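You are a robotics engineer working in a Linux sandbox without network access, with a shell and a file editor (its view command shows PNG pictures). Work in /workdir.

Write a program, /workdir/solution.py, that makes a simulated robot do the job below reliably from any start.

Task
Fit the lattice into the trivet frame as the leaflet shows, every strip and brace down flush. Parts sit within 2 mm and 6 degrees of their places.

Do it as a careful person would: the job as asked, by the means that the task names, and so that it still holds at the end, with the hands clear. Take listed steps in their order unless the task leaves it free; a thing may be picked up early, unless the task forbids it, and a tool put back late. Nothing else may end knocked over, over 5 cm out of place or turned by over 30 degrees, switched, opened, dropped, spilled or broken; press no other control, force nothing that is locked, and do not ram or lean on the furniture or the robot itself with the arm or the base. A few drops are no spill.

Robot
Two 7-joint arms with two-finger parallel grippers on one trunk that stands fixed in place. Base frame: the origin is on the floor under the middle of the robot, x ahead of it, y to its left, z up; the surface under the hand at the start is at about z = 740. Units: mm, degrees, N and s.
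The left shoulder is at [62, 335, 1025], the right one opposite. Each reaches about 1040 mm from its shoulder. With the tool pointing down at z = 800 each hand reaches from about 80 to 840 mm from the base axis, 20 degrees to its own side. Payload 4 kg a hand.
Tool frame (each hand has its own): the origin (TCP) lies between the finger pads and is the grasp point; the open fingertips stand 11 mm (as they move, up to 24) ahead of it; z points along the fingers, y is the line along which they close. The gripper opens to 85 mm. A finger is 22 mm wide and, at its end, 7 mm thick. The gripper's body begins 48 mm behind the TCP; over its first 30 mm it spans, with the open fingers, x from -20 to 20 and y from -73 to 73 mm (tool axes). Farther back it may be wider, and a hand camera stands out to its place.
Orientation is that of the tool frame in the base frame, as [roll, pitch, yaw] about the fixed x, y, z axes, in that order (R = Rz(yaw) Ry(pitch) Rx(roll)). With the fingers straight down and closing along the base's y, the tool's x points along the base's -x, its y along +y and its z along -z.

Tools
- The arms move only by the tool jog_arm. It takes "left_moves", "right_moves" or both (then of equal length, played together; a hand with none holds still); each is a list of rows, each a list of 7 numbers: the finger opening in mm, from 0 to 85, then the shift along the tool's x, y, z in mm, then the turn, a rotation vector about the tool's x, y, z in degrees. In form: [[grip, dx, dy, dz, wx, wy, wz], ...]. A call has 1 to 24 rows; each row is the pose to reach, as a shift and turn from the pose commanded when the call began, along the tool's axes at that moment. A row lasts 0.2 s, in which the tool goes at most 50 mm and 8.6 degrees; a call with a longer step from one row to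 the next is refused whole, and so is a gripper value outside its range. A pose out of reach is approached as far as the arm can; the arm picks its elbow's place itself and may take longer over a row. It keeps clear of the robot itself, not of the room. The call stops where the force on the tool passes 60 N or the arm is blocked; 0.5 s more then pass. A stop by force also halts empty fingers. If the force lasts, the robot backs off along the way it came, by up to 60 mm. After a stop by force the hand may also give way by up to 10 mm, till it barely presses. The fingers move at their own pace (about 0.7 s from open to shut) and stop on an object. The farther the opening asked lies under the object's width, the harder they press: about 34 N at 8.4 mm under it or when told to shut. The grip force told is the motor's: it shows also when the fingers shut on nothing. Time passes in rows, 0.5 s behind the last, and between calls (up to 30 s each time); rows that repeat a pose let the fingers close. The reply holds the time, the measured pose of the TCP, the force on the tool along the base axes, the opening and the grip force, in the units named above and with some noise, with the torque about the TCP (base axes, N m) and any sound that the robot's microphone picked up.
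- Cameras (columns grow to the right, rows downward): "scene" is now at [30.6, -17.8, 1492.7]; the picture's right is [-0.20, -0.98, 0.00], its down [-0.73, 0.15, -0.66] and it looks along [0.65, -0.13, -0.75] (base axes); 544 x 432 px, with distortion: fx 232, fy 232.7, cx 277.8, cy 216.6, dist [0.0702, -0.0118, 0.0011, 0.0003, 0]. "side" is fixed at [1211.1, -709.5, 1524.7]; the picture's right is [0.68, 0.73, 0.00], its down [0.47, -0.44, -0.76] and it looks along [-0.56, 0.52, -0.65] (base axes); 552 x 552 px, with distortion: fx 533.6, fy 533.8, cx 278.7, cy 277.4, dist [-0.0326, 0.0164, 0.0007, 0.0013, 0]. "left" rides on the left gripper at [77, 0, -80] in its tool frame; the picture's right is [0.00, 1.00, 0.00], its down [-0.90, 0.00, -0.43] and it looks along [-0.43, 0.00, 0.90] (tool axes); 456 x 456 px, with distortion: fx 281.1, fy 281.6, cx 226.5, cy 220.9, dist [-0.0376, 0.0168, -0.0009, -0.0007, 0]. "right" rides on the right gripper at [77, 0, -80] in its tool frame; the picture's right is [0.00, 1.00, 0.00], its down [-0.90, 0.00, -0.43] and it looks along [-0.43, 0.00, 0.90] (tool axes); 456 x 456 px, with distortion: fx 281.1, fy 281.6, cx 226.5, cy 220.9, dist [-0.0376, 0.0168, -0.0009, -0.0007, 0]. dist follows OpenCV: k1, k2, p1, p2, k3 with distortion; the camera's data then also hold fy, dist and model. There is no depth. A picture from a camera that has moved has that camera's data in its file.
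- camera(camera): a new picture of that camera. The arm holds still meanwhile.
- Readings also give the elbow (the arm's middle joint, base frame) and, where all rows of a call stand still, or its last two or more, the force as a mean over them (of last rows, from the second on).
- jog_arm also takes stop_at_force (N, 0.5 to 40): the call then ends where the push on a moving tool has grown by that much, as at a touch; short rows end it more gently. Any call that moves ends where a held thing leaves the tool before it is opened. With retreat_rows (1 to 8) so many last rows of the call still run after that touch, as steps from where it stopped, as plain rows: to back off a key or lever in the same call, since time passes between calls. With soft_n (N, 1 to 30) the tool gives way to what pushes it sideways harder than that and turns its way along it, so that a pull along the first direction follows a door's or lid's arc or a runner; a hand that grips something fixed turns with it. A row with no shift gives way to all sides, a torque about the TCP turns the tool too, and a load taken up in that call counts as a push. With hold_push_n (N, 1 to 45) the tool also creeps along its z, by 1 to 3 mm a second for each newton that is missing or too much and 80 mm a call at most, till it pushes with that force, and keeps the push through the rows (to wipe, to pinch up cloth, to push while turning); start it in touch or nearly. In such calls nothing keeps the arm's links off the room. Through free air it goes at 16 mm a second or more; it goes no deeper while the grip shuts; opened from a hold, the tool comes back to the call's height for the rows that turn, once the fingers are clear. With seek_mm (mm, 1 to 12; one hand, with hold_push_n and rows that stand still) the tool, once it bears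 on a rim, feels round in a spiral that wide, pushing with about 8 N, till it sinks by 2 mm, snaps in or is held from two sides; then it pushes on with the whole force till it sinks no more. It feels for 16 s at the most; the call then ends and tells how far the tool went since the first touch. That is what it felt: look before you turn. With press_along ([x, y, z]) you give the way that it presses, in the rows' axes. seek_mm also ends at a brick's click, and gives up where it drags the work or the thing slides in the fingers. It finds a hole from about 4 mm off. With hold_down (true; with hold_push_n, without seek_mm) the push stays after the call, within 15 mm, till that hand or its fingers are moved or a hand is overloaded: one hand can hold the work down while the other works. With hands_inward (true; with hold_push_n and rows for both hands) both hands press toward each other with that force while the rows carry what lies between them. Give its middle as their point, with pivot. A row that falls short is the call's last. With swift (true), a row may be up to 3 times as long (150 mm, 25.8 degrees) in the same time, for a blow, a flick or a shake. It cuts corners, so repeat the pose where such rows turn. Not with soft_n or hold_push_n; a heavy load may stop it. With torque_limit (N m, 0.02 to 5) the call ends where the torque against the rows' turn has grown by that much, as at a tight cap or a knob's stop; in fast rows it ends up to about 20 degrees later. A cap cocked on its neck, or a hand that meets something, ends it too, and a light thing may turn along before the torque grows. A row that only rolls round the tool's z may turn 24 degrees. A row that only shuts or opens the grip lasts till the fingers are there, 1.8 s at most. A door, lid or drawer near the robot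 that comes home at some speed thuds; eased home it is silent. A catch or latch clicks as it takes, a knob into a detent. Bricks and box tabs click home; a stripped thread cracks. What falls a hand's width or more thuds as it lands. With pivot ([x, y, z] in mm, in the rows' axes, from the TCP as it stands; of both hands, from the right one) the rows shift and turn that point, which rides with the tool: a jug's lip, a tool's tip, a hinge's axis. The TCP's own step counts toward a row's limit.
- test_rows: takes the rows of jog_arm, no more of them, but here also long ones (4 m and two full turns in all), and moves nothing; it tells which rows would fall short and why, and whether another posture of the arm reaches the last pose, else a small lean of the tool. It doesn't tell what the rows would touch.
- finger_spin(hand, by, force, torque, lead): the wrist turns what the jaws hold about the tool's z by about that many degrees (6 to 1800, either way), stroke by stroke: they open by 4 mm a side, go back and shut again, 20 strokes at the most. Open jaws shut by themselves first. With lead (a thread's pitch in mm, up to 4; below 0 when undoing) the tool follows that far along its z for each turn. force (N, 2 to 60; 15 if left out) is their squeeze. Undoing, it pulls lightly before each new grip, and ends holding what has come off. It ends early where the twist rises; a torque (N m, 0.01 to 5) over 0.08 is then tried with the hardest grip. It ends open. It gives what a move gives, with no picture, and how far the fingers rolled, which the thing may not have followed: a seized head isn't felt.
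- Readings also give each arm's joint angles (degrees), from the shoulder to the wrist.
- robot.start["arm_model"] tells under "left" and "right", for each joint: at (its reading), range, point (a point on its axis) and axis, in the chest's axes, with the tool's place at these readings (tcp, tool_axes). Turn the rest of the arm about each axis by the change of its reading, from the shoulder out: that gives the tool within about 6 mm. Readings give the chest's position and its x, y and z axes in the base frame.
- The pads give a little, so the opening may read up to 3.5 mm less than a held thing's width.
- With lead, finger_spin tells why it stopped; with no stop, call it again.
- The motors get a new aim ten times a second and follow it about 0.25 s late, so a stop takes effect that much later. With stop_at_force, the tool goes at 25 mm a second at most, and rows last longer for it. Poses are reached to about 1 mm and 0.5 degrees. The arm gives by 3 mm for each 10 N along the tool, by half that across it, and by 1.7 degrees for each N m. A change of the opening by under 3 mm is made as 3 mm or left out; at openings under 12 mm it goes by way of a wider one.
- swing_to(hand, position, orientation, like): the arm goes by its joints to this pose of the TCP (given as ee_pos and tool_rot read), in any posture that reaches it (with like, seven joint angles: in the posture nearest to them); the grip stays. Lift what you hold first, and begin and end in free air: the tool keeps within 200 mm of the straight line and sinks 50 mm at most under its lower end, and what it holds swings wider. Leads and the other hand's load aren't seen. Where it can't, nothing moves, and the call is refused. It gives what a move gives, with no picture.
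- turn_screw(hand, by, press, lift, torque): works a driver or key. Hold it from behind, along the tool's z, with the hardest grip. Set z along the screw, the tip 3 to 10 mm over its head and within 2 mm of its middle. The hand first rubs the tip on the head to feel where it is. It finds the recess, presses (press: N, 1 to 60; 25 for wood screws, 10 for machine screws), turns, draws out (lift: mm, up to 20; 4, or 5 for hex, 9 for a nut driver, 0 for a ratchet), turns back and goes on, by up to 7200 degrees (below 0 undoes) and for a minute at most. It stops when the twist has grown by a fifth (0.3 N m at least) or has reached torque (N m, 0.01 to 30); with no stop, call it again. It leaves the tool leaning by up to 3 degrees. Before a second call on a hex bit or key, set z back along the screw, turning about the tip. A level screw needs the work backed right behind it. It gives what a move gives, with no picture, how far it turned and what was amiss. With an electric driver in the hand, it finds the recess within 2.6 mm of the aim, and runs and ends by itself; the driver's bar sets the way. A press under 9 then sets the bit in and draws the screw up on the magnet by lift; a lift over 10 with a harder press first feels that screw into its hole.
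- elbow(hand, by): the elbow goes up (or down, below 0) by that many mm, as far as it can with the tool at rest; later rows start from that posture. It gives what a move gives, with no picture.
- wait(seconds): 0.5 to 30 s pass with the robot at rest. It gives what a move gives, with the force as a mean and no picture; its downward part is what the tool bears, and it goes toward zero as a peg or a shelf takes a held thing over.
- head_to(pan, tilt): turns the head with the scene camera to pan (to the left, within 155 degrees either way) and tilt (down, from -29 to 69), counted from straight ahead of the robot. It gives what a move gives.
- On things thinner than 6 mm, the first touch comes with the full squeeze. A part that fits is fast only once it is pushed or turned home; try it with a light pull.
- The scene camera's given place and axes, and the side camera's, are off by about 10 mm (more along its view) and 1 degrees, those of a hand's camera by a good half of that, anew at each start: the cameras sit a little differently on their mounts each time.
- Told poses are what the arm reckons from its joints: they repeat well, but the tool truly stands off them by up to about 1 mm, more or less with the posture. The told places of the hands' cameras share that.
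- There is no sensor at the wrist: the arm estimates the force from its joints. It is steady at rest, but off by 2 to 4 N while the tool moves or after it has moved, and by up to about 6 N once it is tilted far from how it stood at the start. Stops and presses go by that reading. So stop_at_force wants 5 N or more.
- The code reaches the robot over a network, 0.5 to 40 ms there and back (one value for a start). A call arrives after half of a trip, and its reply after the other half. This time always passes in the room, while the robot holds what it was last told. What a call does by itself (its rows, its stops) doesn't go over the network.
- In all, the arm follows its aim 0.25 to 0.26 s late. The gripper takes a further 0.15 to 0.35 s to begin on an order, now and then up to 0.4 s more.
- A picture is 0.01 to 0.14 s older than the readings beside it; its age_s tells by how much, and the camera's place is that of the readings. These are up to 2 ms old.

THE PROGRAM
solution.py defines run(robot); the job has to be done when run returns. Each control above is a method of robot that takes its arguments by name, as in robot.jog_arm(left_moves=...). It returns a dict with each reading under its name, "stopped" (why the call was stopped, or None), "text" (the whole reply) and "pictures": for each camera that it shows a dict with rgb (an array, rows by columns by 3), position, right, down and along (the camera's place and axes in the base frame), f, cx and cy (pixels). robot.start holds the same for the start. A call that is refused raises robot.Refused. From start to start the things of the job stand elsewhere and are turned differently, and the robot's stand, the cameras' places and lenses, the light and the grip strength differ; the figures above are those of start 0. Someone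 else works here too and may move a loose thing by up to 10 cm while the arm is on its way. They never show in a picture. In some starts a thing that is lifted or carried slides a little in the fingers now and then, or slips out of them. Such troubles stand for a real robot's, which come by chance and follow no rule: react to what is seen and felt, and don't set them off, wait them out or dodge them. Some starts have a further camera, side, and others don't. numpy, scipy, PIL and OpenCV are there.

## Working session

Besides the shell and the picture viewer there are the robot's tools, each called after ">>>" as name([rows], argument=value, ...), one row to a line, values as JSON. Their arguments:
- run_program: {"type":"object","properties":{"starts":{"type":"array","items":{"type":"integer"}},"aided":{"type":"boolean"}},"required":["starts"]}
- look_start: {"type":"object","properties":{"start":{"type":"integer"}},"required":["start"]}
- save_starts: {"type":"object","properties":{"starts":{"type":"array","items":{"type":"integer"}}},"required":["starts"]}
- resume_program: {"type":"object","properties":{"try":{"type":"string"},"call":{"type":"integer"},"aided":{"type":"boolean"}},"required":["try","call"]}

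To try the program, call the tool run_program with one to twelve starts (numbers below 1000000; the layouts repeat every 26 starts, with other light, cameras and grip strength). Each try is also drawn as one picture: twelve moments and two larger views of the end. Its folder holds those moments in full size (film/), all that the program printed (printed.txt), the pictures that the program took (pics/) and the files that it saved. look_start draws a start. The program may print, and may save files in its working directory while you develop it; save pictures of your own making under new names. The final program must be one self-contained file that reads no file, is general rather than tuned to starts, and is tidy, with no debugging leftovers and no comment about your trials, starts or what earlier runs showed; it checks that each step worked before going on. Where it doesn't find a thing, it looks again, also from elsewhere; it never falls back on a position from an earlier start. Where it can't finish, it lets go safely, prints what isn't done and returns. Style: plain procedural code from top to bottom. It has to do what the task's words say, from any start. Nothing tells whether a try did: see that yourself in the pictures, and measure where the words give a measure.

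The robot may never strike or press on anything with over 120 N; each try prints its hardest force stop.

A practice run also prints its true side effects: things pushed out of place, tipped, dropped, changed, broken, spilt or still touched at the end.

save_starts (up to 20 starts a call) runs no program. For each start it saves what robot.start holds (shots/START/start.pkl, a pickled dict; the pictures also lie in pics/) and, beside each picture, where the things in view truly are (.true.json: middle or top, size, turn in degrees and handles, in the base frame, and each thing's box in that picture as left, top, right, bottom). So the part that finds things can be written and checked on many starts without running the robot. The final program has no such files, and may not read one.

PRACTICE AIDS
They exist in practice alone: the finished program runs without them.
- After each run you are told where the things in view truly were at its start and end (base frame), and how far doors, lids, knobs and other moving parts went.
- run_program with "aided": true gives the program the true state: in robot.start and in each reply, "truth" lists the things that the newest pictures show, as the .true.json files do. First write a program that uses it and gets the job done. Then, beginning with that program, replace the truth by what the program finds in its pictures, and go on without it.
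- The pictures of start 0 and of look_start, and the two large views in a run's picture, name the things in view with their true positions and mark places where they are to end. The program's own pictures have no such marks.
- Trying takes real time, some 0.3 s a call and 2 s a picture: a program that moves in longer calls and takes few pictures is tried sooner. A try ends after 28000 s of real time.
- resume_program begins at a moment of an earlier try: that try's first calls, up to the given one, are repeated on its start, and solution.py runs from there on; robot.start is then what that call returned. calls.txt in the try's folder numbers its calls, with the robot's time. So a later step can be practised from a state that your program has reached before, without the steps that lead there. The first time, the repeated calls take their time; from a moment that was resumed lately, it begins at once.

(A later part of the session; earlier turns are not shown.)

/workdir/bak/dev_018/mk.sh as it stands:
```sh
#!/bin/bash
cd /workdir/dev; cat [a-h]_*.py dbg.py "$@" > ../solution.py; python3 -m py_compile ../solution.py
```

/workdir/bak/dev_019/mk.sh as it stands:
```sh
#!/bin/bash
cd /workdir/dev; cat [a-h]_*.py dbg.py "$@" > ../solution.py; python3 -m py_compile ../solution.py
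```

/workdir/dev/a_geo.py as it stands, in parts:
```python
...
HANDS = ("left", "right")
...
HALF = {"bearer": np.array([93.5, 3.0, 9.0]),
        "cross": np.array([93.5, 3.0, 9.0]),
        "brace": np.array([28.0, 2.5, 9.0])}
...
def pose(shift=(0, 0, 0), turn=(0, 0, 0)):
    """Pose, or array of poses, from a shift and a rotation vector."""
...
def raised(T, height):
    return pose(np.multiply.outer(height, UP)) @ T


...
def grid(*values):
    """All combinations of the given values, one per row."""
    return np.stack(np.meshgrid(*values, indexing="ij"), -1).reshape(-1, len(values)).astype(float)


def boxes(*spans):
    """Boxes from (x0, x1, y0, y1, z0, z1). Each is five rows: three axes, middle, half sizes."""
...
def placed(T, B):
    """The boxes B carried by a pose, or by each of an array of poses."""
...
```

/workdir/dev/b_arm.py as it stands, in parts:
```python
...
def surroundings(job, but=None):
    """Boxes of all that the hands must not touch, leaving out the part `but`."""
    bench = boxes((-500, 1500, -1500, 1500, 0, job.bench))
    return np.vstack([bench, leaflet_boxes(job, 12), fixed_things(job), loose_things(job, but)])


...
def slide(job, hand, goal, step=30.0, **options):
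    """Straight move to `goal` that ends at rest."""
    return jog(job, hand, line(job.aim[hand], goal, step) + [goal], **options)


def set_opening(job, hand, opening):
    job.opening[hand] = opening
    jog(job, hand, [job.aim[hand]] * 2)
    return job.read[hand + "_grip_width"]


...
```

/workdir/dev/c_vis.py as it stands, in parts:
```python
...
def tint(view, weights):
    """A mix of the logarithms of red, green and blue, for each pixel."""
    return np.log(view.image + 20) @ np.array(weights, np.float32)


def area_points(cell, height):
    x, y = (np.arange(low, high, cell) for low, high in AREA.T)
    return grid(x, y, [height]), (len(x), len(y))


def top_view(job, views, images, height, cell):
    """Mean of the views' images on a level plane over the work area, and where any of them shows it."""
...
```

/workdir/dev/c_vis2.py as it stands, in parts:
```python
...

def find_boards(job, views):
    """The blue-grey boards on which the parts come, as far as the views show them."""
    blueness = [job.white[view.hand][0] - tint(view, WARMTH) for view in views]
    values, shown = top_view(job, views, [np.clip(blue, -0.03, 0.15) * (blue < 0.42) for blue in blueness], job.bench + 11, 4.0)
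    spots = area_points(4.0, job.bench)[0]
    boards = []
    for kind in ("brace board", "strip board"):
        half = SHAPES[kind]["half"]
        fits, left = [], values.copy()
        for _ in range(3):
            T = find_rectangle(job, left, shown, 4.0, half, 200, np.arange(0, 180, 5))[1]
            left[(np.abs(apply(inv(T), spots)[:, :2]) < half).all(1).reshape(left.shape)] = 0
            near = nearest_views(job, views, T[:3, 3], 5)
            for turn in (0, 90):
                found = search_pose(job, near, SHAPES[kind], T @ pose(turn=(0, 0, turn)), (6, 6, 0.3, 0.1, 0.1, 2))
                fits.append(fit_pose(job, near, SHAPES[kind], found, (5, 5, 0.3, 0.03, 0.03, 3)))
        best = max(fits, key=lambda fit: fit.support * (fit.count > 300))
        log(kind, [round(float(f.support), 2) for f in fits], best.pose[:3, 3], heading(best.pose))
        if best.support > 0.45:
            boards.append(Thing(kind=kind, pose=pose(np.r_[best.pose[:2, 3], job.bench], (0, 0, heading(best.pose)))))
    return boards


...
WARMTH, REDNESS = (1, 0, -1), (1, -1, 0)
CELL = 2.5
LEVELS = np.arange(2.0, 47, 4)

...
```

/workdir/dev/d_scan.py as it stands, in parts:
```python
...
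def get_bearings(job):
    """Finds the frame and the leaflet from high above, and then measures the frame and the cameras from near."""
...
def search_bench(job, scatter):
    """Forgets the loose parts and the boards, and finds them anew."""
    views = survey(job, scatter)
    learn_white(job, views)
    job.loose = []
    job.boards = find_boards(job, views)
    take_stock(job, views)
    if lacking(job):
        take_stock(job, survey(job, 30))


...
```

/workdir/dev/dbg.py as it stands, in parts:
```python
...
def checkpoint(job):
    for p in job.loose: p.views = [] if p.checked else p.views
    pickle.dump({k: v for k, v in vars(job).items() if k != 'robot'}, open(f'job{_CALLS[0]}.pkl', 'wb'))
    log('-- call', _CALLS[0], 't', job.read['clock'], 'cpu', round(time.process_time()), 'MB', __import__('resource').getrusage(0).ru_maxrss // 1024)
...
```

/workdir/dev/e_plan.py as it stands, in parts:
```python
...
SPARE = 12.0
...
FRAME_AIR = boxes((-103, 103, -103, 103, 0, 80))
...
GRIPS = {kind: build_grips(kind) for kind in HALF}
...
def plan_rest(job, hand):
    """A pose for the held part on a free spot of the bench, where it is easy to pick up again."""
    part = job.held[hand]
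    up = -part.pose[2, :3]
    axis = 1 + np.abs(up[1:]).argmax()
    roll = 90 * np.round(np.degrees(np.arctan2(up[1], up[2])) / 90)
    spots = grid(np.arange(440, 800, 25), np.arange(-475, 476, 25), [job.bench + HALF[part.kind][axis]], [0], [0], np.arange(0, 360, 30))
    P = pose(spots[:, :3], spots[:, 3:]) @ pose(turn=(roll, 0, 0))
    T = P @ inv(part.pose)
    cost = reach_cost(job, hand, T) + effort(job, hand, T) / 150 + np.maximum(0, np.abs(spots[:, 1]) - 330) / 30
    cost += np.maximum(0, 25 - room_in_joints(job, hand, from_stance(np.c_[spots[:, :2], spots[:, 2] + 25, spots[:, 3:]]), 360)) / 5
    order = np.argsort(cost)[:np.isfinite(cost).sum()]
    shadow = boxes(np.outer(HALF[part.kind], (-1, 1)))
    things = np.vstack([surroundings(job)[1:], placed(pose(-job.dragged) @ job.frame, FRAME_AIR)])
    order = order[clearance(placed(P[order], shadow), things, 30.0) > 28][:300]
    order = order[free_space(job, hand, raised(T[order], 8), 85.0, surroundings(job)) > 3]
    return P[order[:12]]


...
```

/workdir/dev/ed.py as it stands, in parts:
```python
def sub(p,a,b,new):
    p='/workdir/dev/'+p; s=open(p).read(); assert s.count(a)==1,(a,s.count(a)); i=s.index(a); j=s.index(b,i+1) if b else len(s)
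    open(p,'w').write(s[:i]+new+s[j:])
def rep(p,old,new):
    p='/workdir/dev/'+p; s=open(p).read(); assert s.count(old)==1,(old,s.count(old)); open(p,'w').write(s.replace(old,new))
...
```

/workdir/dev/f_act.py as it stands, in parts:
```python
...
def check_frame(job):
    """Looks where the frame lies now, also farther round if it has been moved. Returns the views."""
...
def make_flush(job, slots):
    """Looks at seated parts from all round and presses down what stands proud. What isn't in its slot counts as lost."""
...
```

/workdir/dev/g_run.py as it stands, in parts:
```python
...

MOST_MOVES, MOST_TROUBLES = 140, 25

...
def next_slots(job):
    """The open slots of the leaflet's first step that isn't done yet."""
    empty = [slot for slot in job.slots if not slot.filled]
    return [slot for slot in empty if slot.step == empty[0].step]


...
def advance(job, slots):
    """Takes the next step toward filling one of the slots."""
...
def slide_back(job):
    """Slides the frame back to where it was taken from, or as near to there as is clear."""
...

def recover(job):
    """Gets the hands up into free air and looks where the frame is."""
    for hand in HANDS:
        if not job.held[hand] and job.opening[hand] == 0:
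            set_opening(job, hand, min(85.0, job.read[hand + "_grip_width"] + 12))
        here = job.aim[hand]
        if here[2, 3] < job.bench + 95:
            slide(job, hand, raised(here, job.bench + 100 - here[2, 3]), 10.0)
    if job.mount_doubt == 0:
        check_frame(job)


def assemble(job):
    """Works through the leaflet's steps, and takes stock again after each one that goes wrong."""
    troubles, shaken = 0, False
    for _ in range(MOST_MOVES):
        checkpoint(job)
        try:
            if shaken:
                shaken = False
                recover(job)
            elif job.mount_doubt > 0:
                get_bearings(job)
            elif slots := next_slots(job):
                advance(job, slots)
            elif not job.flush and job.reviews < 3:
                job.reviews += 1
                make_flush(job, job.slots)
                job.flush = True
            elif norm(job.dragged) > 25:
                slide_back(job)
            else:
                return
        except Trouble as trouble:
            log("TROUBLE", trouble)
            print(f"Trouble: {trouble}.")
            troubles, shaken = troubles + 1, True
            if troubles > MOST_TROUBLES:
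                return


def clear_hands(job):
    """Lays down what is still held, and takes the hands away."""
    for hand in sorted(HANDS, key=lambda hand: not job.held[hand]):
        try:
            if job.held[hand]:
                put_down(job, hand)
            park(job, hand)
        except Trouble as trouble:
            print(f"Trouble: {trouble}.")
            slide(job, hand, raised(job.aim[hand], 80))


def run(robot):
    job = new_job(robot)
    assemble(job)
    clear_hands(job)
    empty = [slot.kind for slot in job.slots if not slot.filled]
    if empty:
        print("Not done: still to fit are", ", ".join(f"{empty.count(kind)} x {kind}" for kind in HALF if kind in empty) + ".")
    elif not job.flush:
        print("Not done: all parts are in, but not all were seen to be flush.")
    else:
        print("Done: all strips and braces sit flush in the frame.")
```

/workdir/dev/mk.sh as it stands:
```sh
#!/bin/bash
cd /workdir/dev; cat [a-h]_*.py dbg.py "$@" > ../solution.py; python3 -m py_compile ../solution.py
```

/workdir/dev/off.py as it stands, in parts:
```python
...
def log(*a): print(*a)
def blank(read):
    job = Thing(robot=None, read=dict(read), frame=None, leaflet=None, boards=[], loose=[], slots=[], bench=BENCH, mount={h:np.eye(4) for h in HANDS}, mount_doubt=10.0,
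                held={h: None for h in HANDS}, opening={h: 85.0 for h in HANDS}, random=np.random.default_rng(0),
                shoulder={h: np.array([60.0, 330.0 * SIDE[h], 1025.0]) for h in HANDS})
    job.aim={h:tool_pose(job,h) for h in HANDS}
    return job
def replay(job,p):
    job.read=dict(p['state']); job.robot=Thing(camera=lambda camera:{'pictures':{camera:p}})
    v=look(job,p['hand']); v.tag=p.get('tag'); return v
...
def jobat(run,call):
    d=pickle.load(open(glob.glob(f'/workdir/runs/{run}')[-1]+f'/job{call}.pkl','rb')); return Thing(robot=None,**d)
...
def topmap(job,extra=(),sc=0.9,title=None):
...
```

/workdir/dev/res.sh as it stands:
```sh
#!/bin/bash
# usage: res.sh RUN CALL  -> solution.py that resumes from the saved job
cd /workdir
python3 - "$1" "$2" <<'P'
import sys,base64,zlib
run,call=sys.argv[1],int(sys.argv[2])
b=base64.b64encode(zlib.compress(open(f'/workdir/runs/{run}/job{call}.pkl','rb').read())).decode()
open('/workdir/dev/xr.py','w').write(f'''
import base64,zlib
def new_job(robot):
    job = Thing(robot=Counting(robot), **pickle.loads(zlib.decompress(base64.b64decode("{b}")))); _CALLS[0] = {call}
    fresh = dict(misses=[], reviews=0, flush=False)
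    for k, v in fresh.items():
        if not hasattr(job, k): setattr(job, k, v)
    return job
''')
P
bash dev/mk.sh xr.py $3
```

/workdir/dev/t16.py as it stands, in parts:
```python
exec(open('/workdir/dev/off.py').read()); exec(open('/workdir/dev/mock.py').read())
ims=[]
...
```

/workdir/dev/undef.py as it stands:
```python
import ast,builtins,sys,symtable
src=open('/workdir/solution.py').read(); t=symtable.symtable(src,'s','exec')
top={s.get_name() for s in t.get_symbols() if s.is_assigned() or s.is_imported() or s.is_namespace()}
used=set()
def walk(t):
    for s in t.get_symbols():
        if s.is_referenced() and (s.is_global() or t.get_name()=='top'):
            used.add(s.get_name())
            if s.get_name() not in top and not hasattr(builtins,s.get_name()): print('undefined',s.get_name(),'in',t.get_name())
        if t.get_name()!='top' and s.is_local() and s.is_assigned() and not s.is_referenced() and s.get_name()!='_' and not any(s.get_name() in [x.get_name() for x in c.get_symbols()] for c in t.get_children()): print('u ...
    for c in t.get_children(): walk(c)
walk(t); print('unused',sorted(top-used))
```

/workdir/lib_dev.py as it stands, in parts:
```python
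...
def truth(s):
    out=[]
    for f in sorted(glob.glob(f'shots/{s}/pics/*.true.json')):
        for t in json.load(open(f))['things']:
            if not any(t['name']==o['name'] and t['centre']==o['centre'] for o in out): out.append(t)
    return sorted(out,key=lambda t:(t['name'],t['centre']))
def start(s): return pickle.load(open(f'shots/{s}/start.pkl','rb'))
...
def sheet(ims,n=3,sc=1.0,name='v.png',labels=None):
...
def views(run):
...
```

View /workdir/v.png

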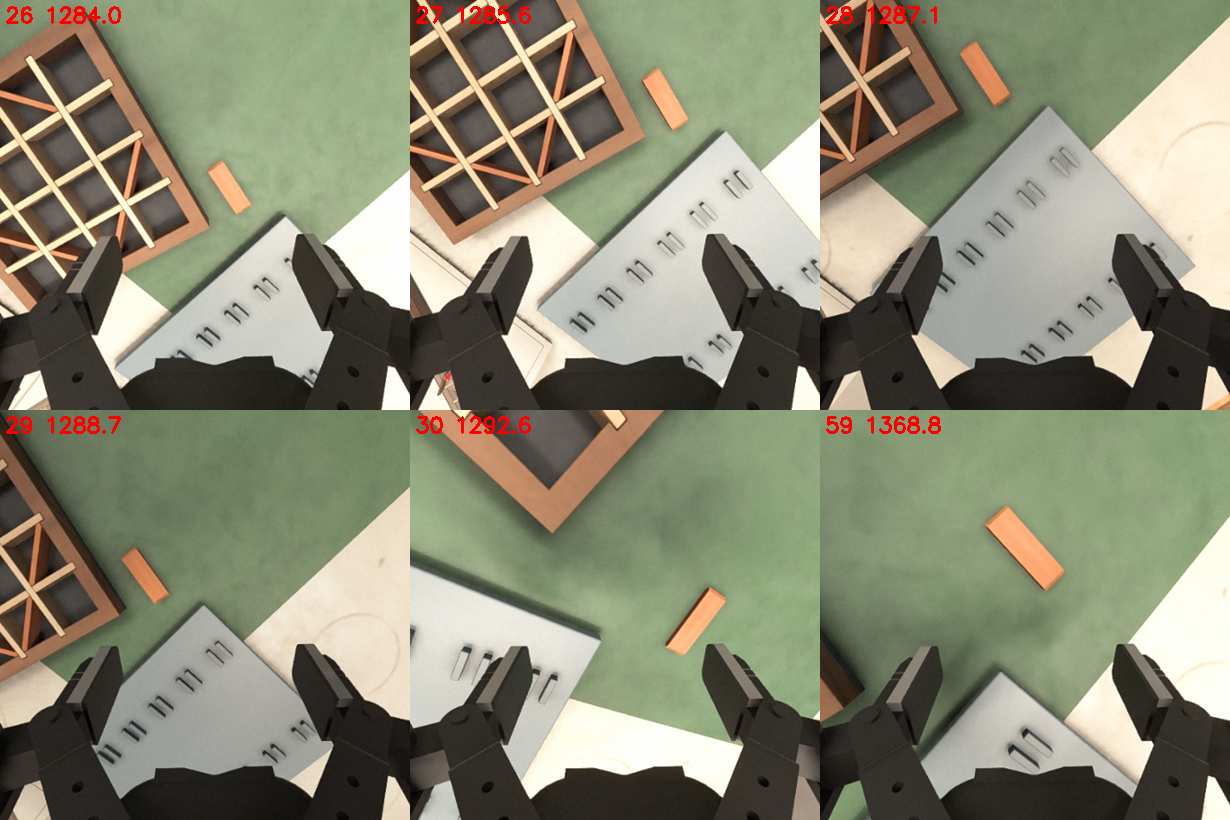

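```bash
cd /workdir; export OMP_NUM_THREADS=1; python3 - <<'E'
import lib_dev as L, numpy as np
for s in range(26):
    T=L.truth(s)
    oth=[t for t in T if not any(k in t['name'] for k in('strip','brace'))]
    P=np.array([t['centre'] for t in T if any(k in t['name'] for k in('strip','brace'))])
    o=[]
    for t in oth:
        c=t.get('its own corners') or t.get('corners')
        o.append(f"{t['name'].split()[-1]}{[int(v) for v in t['centre'][:2]]}"+(f" x<{int(np.array(c)[:,0].max())}" if c else ''))
    print(s,' '.join(o),'parts',len(P),P[:,0].min(),P[:,0].max(),P[:,1].min(),P[:,1].max())
print([t for t in L.truth(4) if 'cloth' in t['name']])
E
```

```text
0 frame[755, -129] leaflet[395, -147] parts 14 494.0 791.0 -472.0 258.0
1 frame[780, 19] parts 15 493.0 776.0 -320.0 374.0
2 frame[722, -92] leaflet[393, -104] parts 14 540.0 783.0 -364.0 304.0
3 frame[710, -118] parts 15 536.0 783.0 -420.0 275.0
4 frame[746, -3] leaflet[390, -15] parts 14 535.0 778.0 -360.0 321.0
5 frame[687, -30] leaflet[399, 65] parts 14 535.0 785.0 -295.0 354.0
6 frame[730, 37] leaflet[400, 30] parts 14 535.0 785.0 -245.0 405.0
7 frame[666, 89] leaflet[390, 84] parts 14 491.0 756.0 -234.0 455.0
8 frame[709, 32] leaflet[397, 104] parts 14 535.0 785.0 -245.0 405.0
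9 frame[702, 64] leaflet[396, 151] parts 14 535.0 780.0 -195.0 454.0
10 frame[683, -23] parts 15 535.0 785.0 -295.0 350.0
11 frame[793, -19] leaflet[399, -11] parts 14 535.0 772.0 -340.0 358.0
12 frame[689, -53] leaflet[392, -40] parts 14 529.0 759.0 -345.0 303.0
13 frame[689, 34] leaflet[399, 78] parts 14 535.0 759.0 -245.0 382.0
14 frame[564, 7] parts 15 464.0 735.0 -334.0 353.0
15 frame[730, 58] leaflet[393, 81] parts 14 535.0 775.0 -195.0 454.0
16 frame[761, -23] parts 15 534.0 779.0 -295.0 355.0
17 frame[765, -78] leaflet[394, -58] parts 14 491.0 768.0 -345.0 307.0
18 frame[790, 6] parts 15 493.0 788.0 -322.0 412.0
19 frame[759, -130] parts 15 534.0 755.0 -410.0 253.0
20 frame[797, -33] leaflet[392, -123] parts 14 535.0 764.0 -295.0 322.0
21 frame[659, -64] leaflet[388, -69] parts 14 528.0 764.0 -345.0 289.0
22 frame[730, -111] leaflet[390, -41] parts 14 497.0 755.0 -456.0 249.0
23 frame[765, 39] leaflet[396, 49] parts 14 552.0 776.0 -328.0 400.0
24 frame[720, -19] leaflet[392, -6] parts 14 535.0 780.0 -295.0 361.0
25 frame[709, -91] leaflet[444, -66] parts 14 546.0 828.0 -399.0 318.0
[]
```

```bash
cd /workdir; export OMP_NUM_THREADS=1; python3 - <<'E'
import lib_dev as L, numpy as np
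L.sheet([L.start(s)['pictures']['scene']['rgb'][90:330,100:450] for s in range(6,26)],4,0.9,labels=list(range(6,26)))
E
```

```text
(no output)
```

View /workdir/v.png

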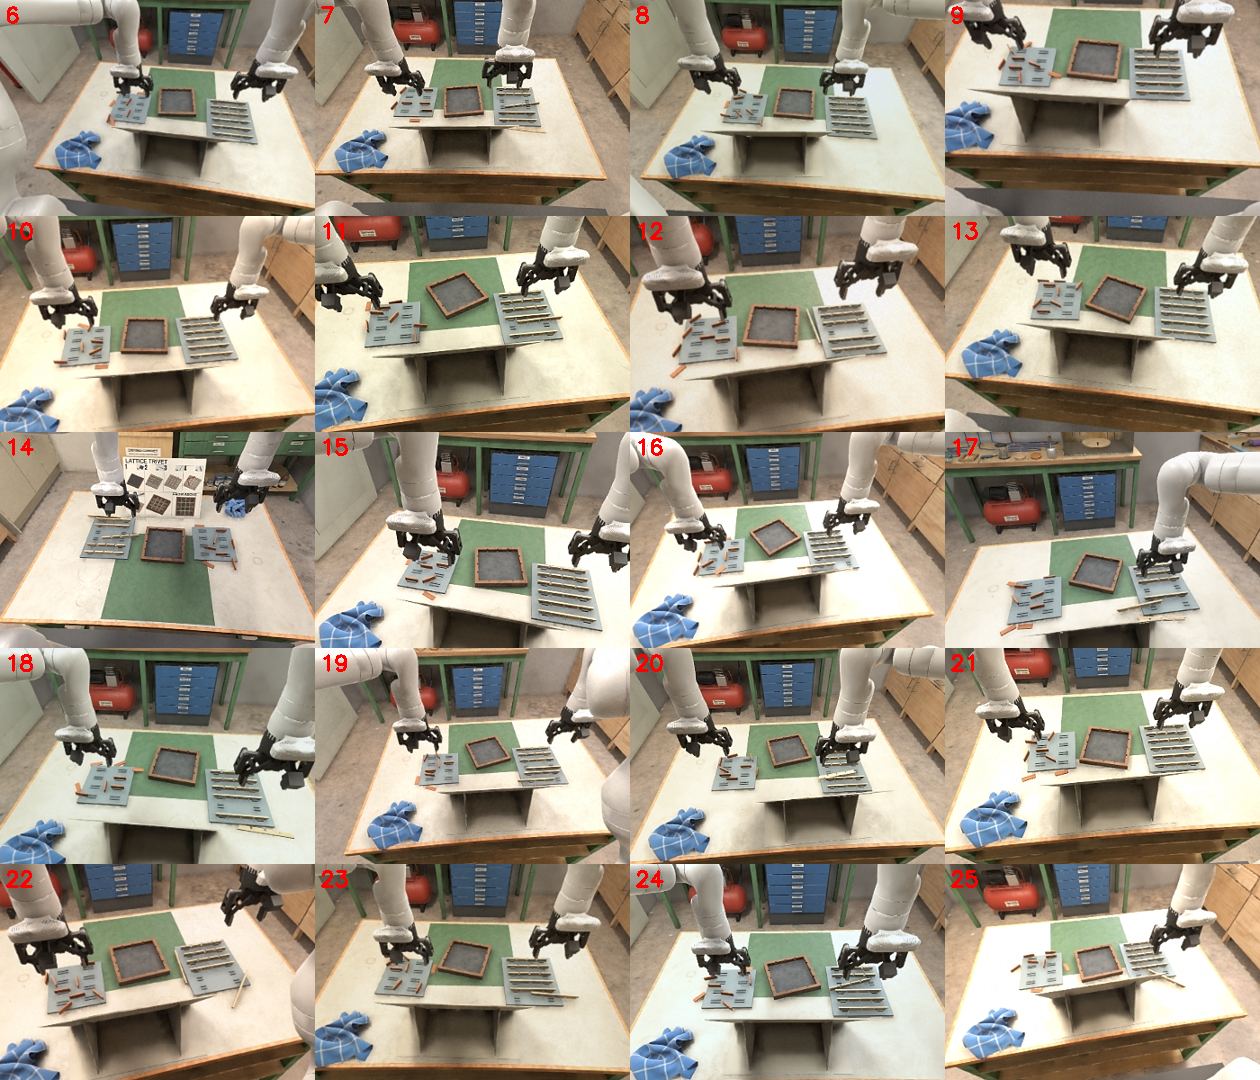

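```bash
cd /workdir; export OMP_NUM_THREADS=1; cp -r dev bak/dev_020; cat dev/ed.py; python3 - <<'E'
exec(open('dev/ed.py').read())
rep(W,'''def find_boards(job, views):
    """The blue-grey boards on which the parts come, as far as the views show them."""
''','''def find_clutter(job, views):
    """Spots of the bench that the views show to be covered by the blue cloth, or don't show at all."""
    cloth = [np.float32(job.white[view.hand][0] - tint(view, WARMTH) > CLOTH) for view in views]
    values, shown = top_view(job, views, cloth, job.bench + 10, 15.0)
    return area_points(15.0, job.bench)[0][(values > 0.4).ravel() | (shown == 0).ravel()]


def find_boards(job, views):
    """The blue-grey boards on which the parts come, as far as the views show them."""
''')
rep(W,'(blue < 0.42)','(blue < CLOTH)')
rep(W,'CELL = 2.5\n','CLOTH = 0.42\nCELL = 2.5\n')
rep(S,'    job.boards = find_boards(job, views)\n','    job.boards, job.clutter = find_boards(job, views), find_clutter(job, views)\n')
rep(P,'''    things = np.vstack([surroundings(job)[1:], placed(pose(-job.dragged) @ job.frame, FRAME_AIR)])
''','''    clutter = placed(pose(job.clutter), boxes((-8, 8, -8, 8, 0, 50)))[:, 0]
    things = np.vstack([surroundings(job)[1:], placed(pose(-job.dragged) @ job.frame, FRAME_AIR), clutter])
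''')
rep(G,'boards=[], loose=[],','boards=[], loose=[], clutter=np.zeros((0, 3)),')
rep(G,'MOST_MOVES, MOST_TROUBLES = 140, 25','MOST_MOVES, MOST_TROUBLES_IN_A_ROW = 200, 12')
sub(G,'def assemble(job):','def run(robot):','''def assemble(job):
    """Works through the leaflet's steps, and takes stock again after each one that goes wrong."""
    troubles, shaken = [], False
    for _ in range(MOST_MOVES):
        checkpoint(job)
        try:
            if shaken:
                shaken = False
                recover(job)
            elif job.mount_doubt > 0:
                get_bearings(job)
            elif slots := next_slots(job):
                advance(job, slots)
            elif not job.flush and job.reviews < 3:
                job.reviews += 1
                make_flush(job, job.slots)
                job.flush = True
            elif norm(job.dragged) > 25:
                slide_back(job)
            else:
                return
        except (Trouble, ValueError) as trouble:
            log("TROUBLE", trouble, "" if isinstance(trouble, Trouble) else "BUG " + __import__("traceback").format_exc())
            print(f"Trouble: {trouble}.")
            troubles.append(sum(slot.filled for slot in job.slots))
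            shaken = True
            if troubles.count(troubles[-1]) >= MOST_TROUBLES_IN_A_ROW:
                return


def let_go_here(job, hand):
    """Sets the held part down on whatever lies under the hand."""
    above = job.aim[hand]
    slide(job, hand, raised(above, job.bench - above[2, 3]), 10.0, stop_at_force=7)
    width, job.held[hand] = job.held[hand].width, None
    set_opening(job, hand, width + SPARE)
    slide(job, hand, above)


def clear_hands(job):
    """Lays down what is still held, and takes the hands away."""
    for step in (put_down, let_go_here, rise, park):
        for hand in HANDS:
            try:
                if job.held[hand] or step in (rise, park):
                    step(job, hand)
            except Trouble as trouble:
                print(f"Trouble: {trouble}.")


''')
sub(G,'def recover(job):','def assemble(job):','''def rise(job, hand):
    """Gets a hand straight up into free air, without what it may have caught hold of."""
    if not job.held[hand] and job.opening[hand] == 0:
        set_opening(job, hand, min(85.0, job.read[hand + "_grip_width"] + 12))
    here = job.aim[hand]
    if here[2, 3] < job.bench + 95:
        slide(job, hand, raised(here, job.bench + 100 - here[2, 3]), 10.0)


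def recover(job):
    """Gets the hands clear and looks where the frame is."""
    for hand in HANDS:
        rise(job, hand)
    if job.mount_doubt == 0:
        check_frame(job)


''')
E
sed -i 's/fresh = dict(misses=\[\],/fresh = dict(clutter=np.zeros((0,3)), misses=[],/' dev/res.sh
bash dev/mk.sh; python3 dev/undef.py
cat > dev/t17.py <<'E'
exec(open('/workdir/dev/off.py').read()); exec(open('/workdir/dev/mock.py').read())
ims=[]
for run in ('019_start0','019_start3'):
    V=lib_dev.views(run); calls=sorted(int(f.split('job')[-1][:-4]) for f in glob.glob(f'runs/{run}/job*.pkl'))
    job=jobat(run,calls[3]); job.misses=[]; read=job.read
    vs=[replay(job,p) for p in V[:70] if p['tag']=='look_at<survey'][:24]; job.read=read
    job.clutter=find_clutter(job,vs); print(len(vs),len(job.clutter))
    ex=[placed(pose(job.clutter), boxes((-8, 8, -8, 8, 0, 50)))[:, 0]]
    for kind,h in (('cross','right'),('brace','left')):
        g=GRIPS[kind]; job.held[h]=Thing(kind=kind,pose=inv(g.poses[g.cost.argmin()]),width=6); t=time.time()
        P=plan_rest(job,h); print(len(P),time.time()-t); job.held[h]=None
        ex+=[placed(p,boxes(np.outer(HALF[kind],(-1,1)))) for p in P]
    ims.append(topmap(job,ex,0.7))
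sheet(ims,1)
E
python3 dev/t17.py
```

```text
def sub(p,a,b,new):
    p='/workdir/dev/'+p; s=open(p).read(); assert s.count(a)==1,(a,s.count(a)); i=s.index(a); j=s.index(b,i+1) if b else len(s)
    open(p,'w').write(s[:i]+new+s[j:])
def rep(p,old,new):
    p='/workdir/dev/'+p; s=open(p).read(); assert s.count(old)==1,(old,s.count(old)); open(p,'w').write(s.replace(old,new))
A,B,V,W,S,P,F,G='a_geo.py b_arm.py c_vis.py c_vis2.py d_scan.py e_plan.py f_act.py g_run.py'.split()
unused local wall in build_shapes
unused local step in build_slots
unused local sx in build_slots
unused local detour in plan_route
unused local arm_doubt in solve_mounts
unused local around in nearest_views
unused local blockers in identify
unused local swing in identify
unused local across_it in side_directions
unused local turns in seats_of
unused local grips in placing_costs
unused local ends in plan_nudge
unused local T in plan_frame_place
unused local supply in plan_frame_place
unused local __init__ in Counting
unused local __getattr__ in Counting
unused ['_JOB', 'build_grips', 'os', 'restore', 'run']
24 457
6 0.34252285957336426
12 0.21176648139953613
24 435
0 0.2979569435119629
12 0.20265507698059082
```

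View /workdir/v.png

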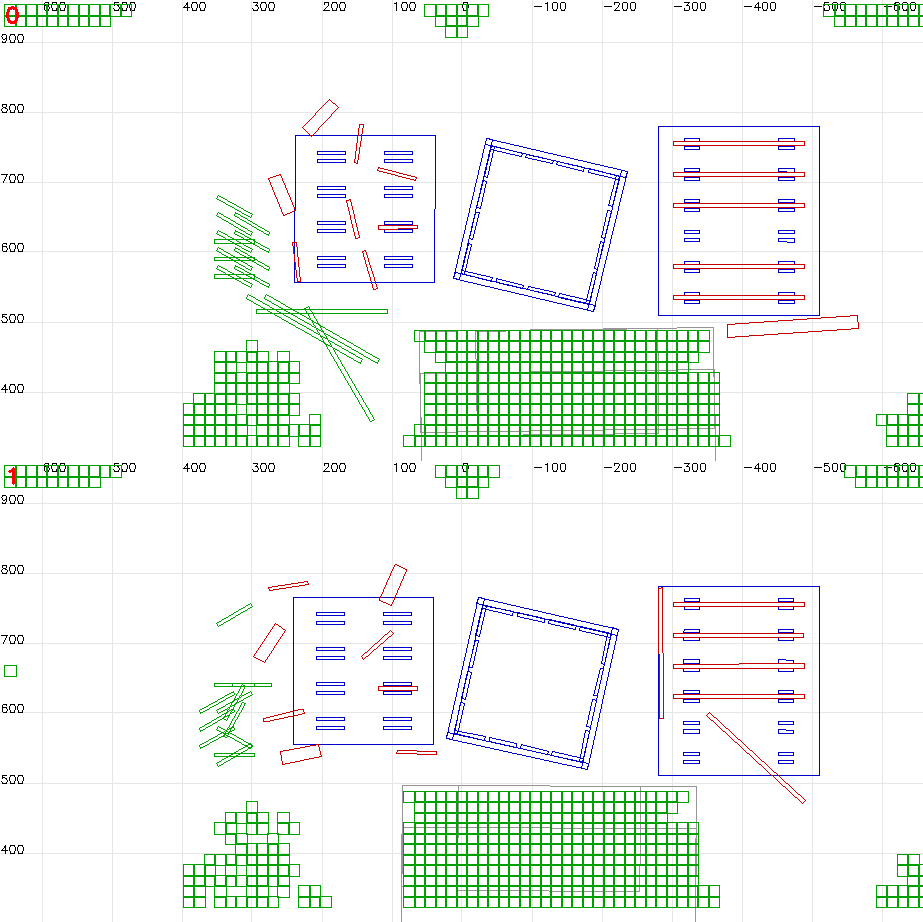

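```bash
cd /workdir; export OMP_NUM_THREADS=1; python3 - <<'E'
exec(open('dev/ed.py').read())
rep(P,'''    spots = grid(np.arange(440, 800, 25), np.arange(-475, 476, 25), [job.bench + HALF[part.kind][axis]], [0], [0], np.arange(0, 360, 30))
''','''    spots = grid(np.arange(440, 830, 25), job.frame[1, 3] + np.arange(-525, 526, 25),
                 [job.bench + HALF[part.kind][axis]], [0], [0], np.arange(0, 360, 30))
''')
E
python3 dev/t17.py; bash dev/mk.sh
cat > dev/sumry.py <<'E'
import sys,re,glob
for d in sorted(glob.glob(f'/workdir/runs/{sys.argv[1]}*'),key=lambda s:int(s.split('start')[-1])):
    L=open(d+'/log.txt').read().split('\n')
    c=lambda k:sum(l.startswith(k) for l in L)
    last=[l for l in L if l.startswith('-- call')][-1]
    print(d.split('/')[-1],last[3:],'| pick',c('PICK'),'over',c('HAND OVER'),'ins',c('INSERT'),'down',c('PUT DOWN'),'nudge',c('NUDGE'),'press',c('PRESS'),'flush',c('FLUSH'),'drag',c('DRAG'),'surveys',c('brace board'))
    call=0
    for l in L:
        if l.startswith('-- call'): call=l.split()[2]
        if l.startswith('TROUBLE'): print('    ',call,l[8:150])
E
python3 dev/sumry.py 020
```

```text
24 457
12 0.4252164363861084
12 0.21234536170959473
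24 435
12 0.36368536949157715
12 0.20556402206420898
020_start4 call 1046 t 1533.1 cpu 34 MB 289 | pick 1 over 1 ins 1 down 0 nudge 2 press 0 flush 1 drag 1 surveys 2
```

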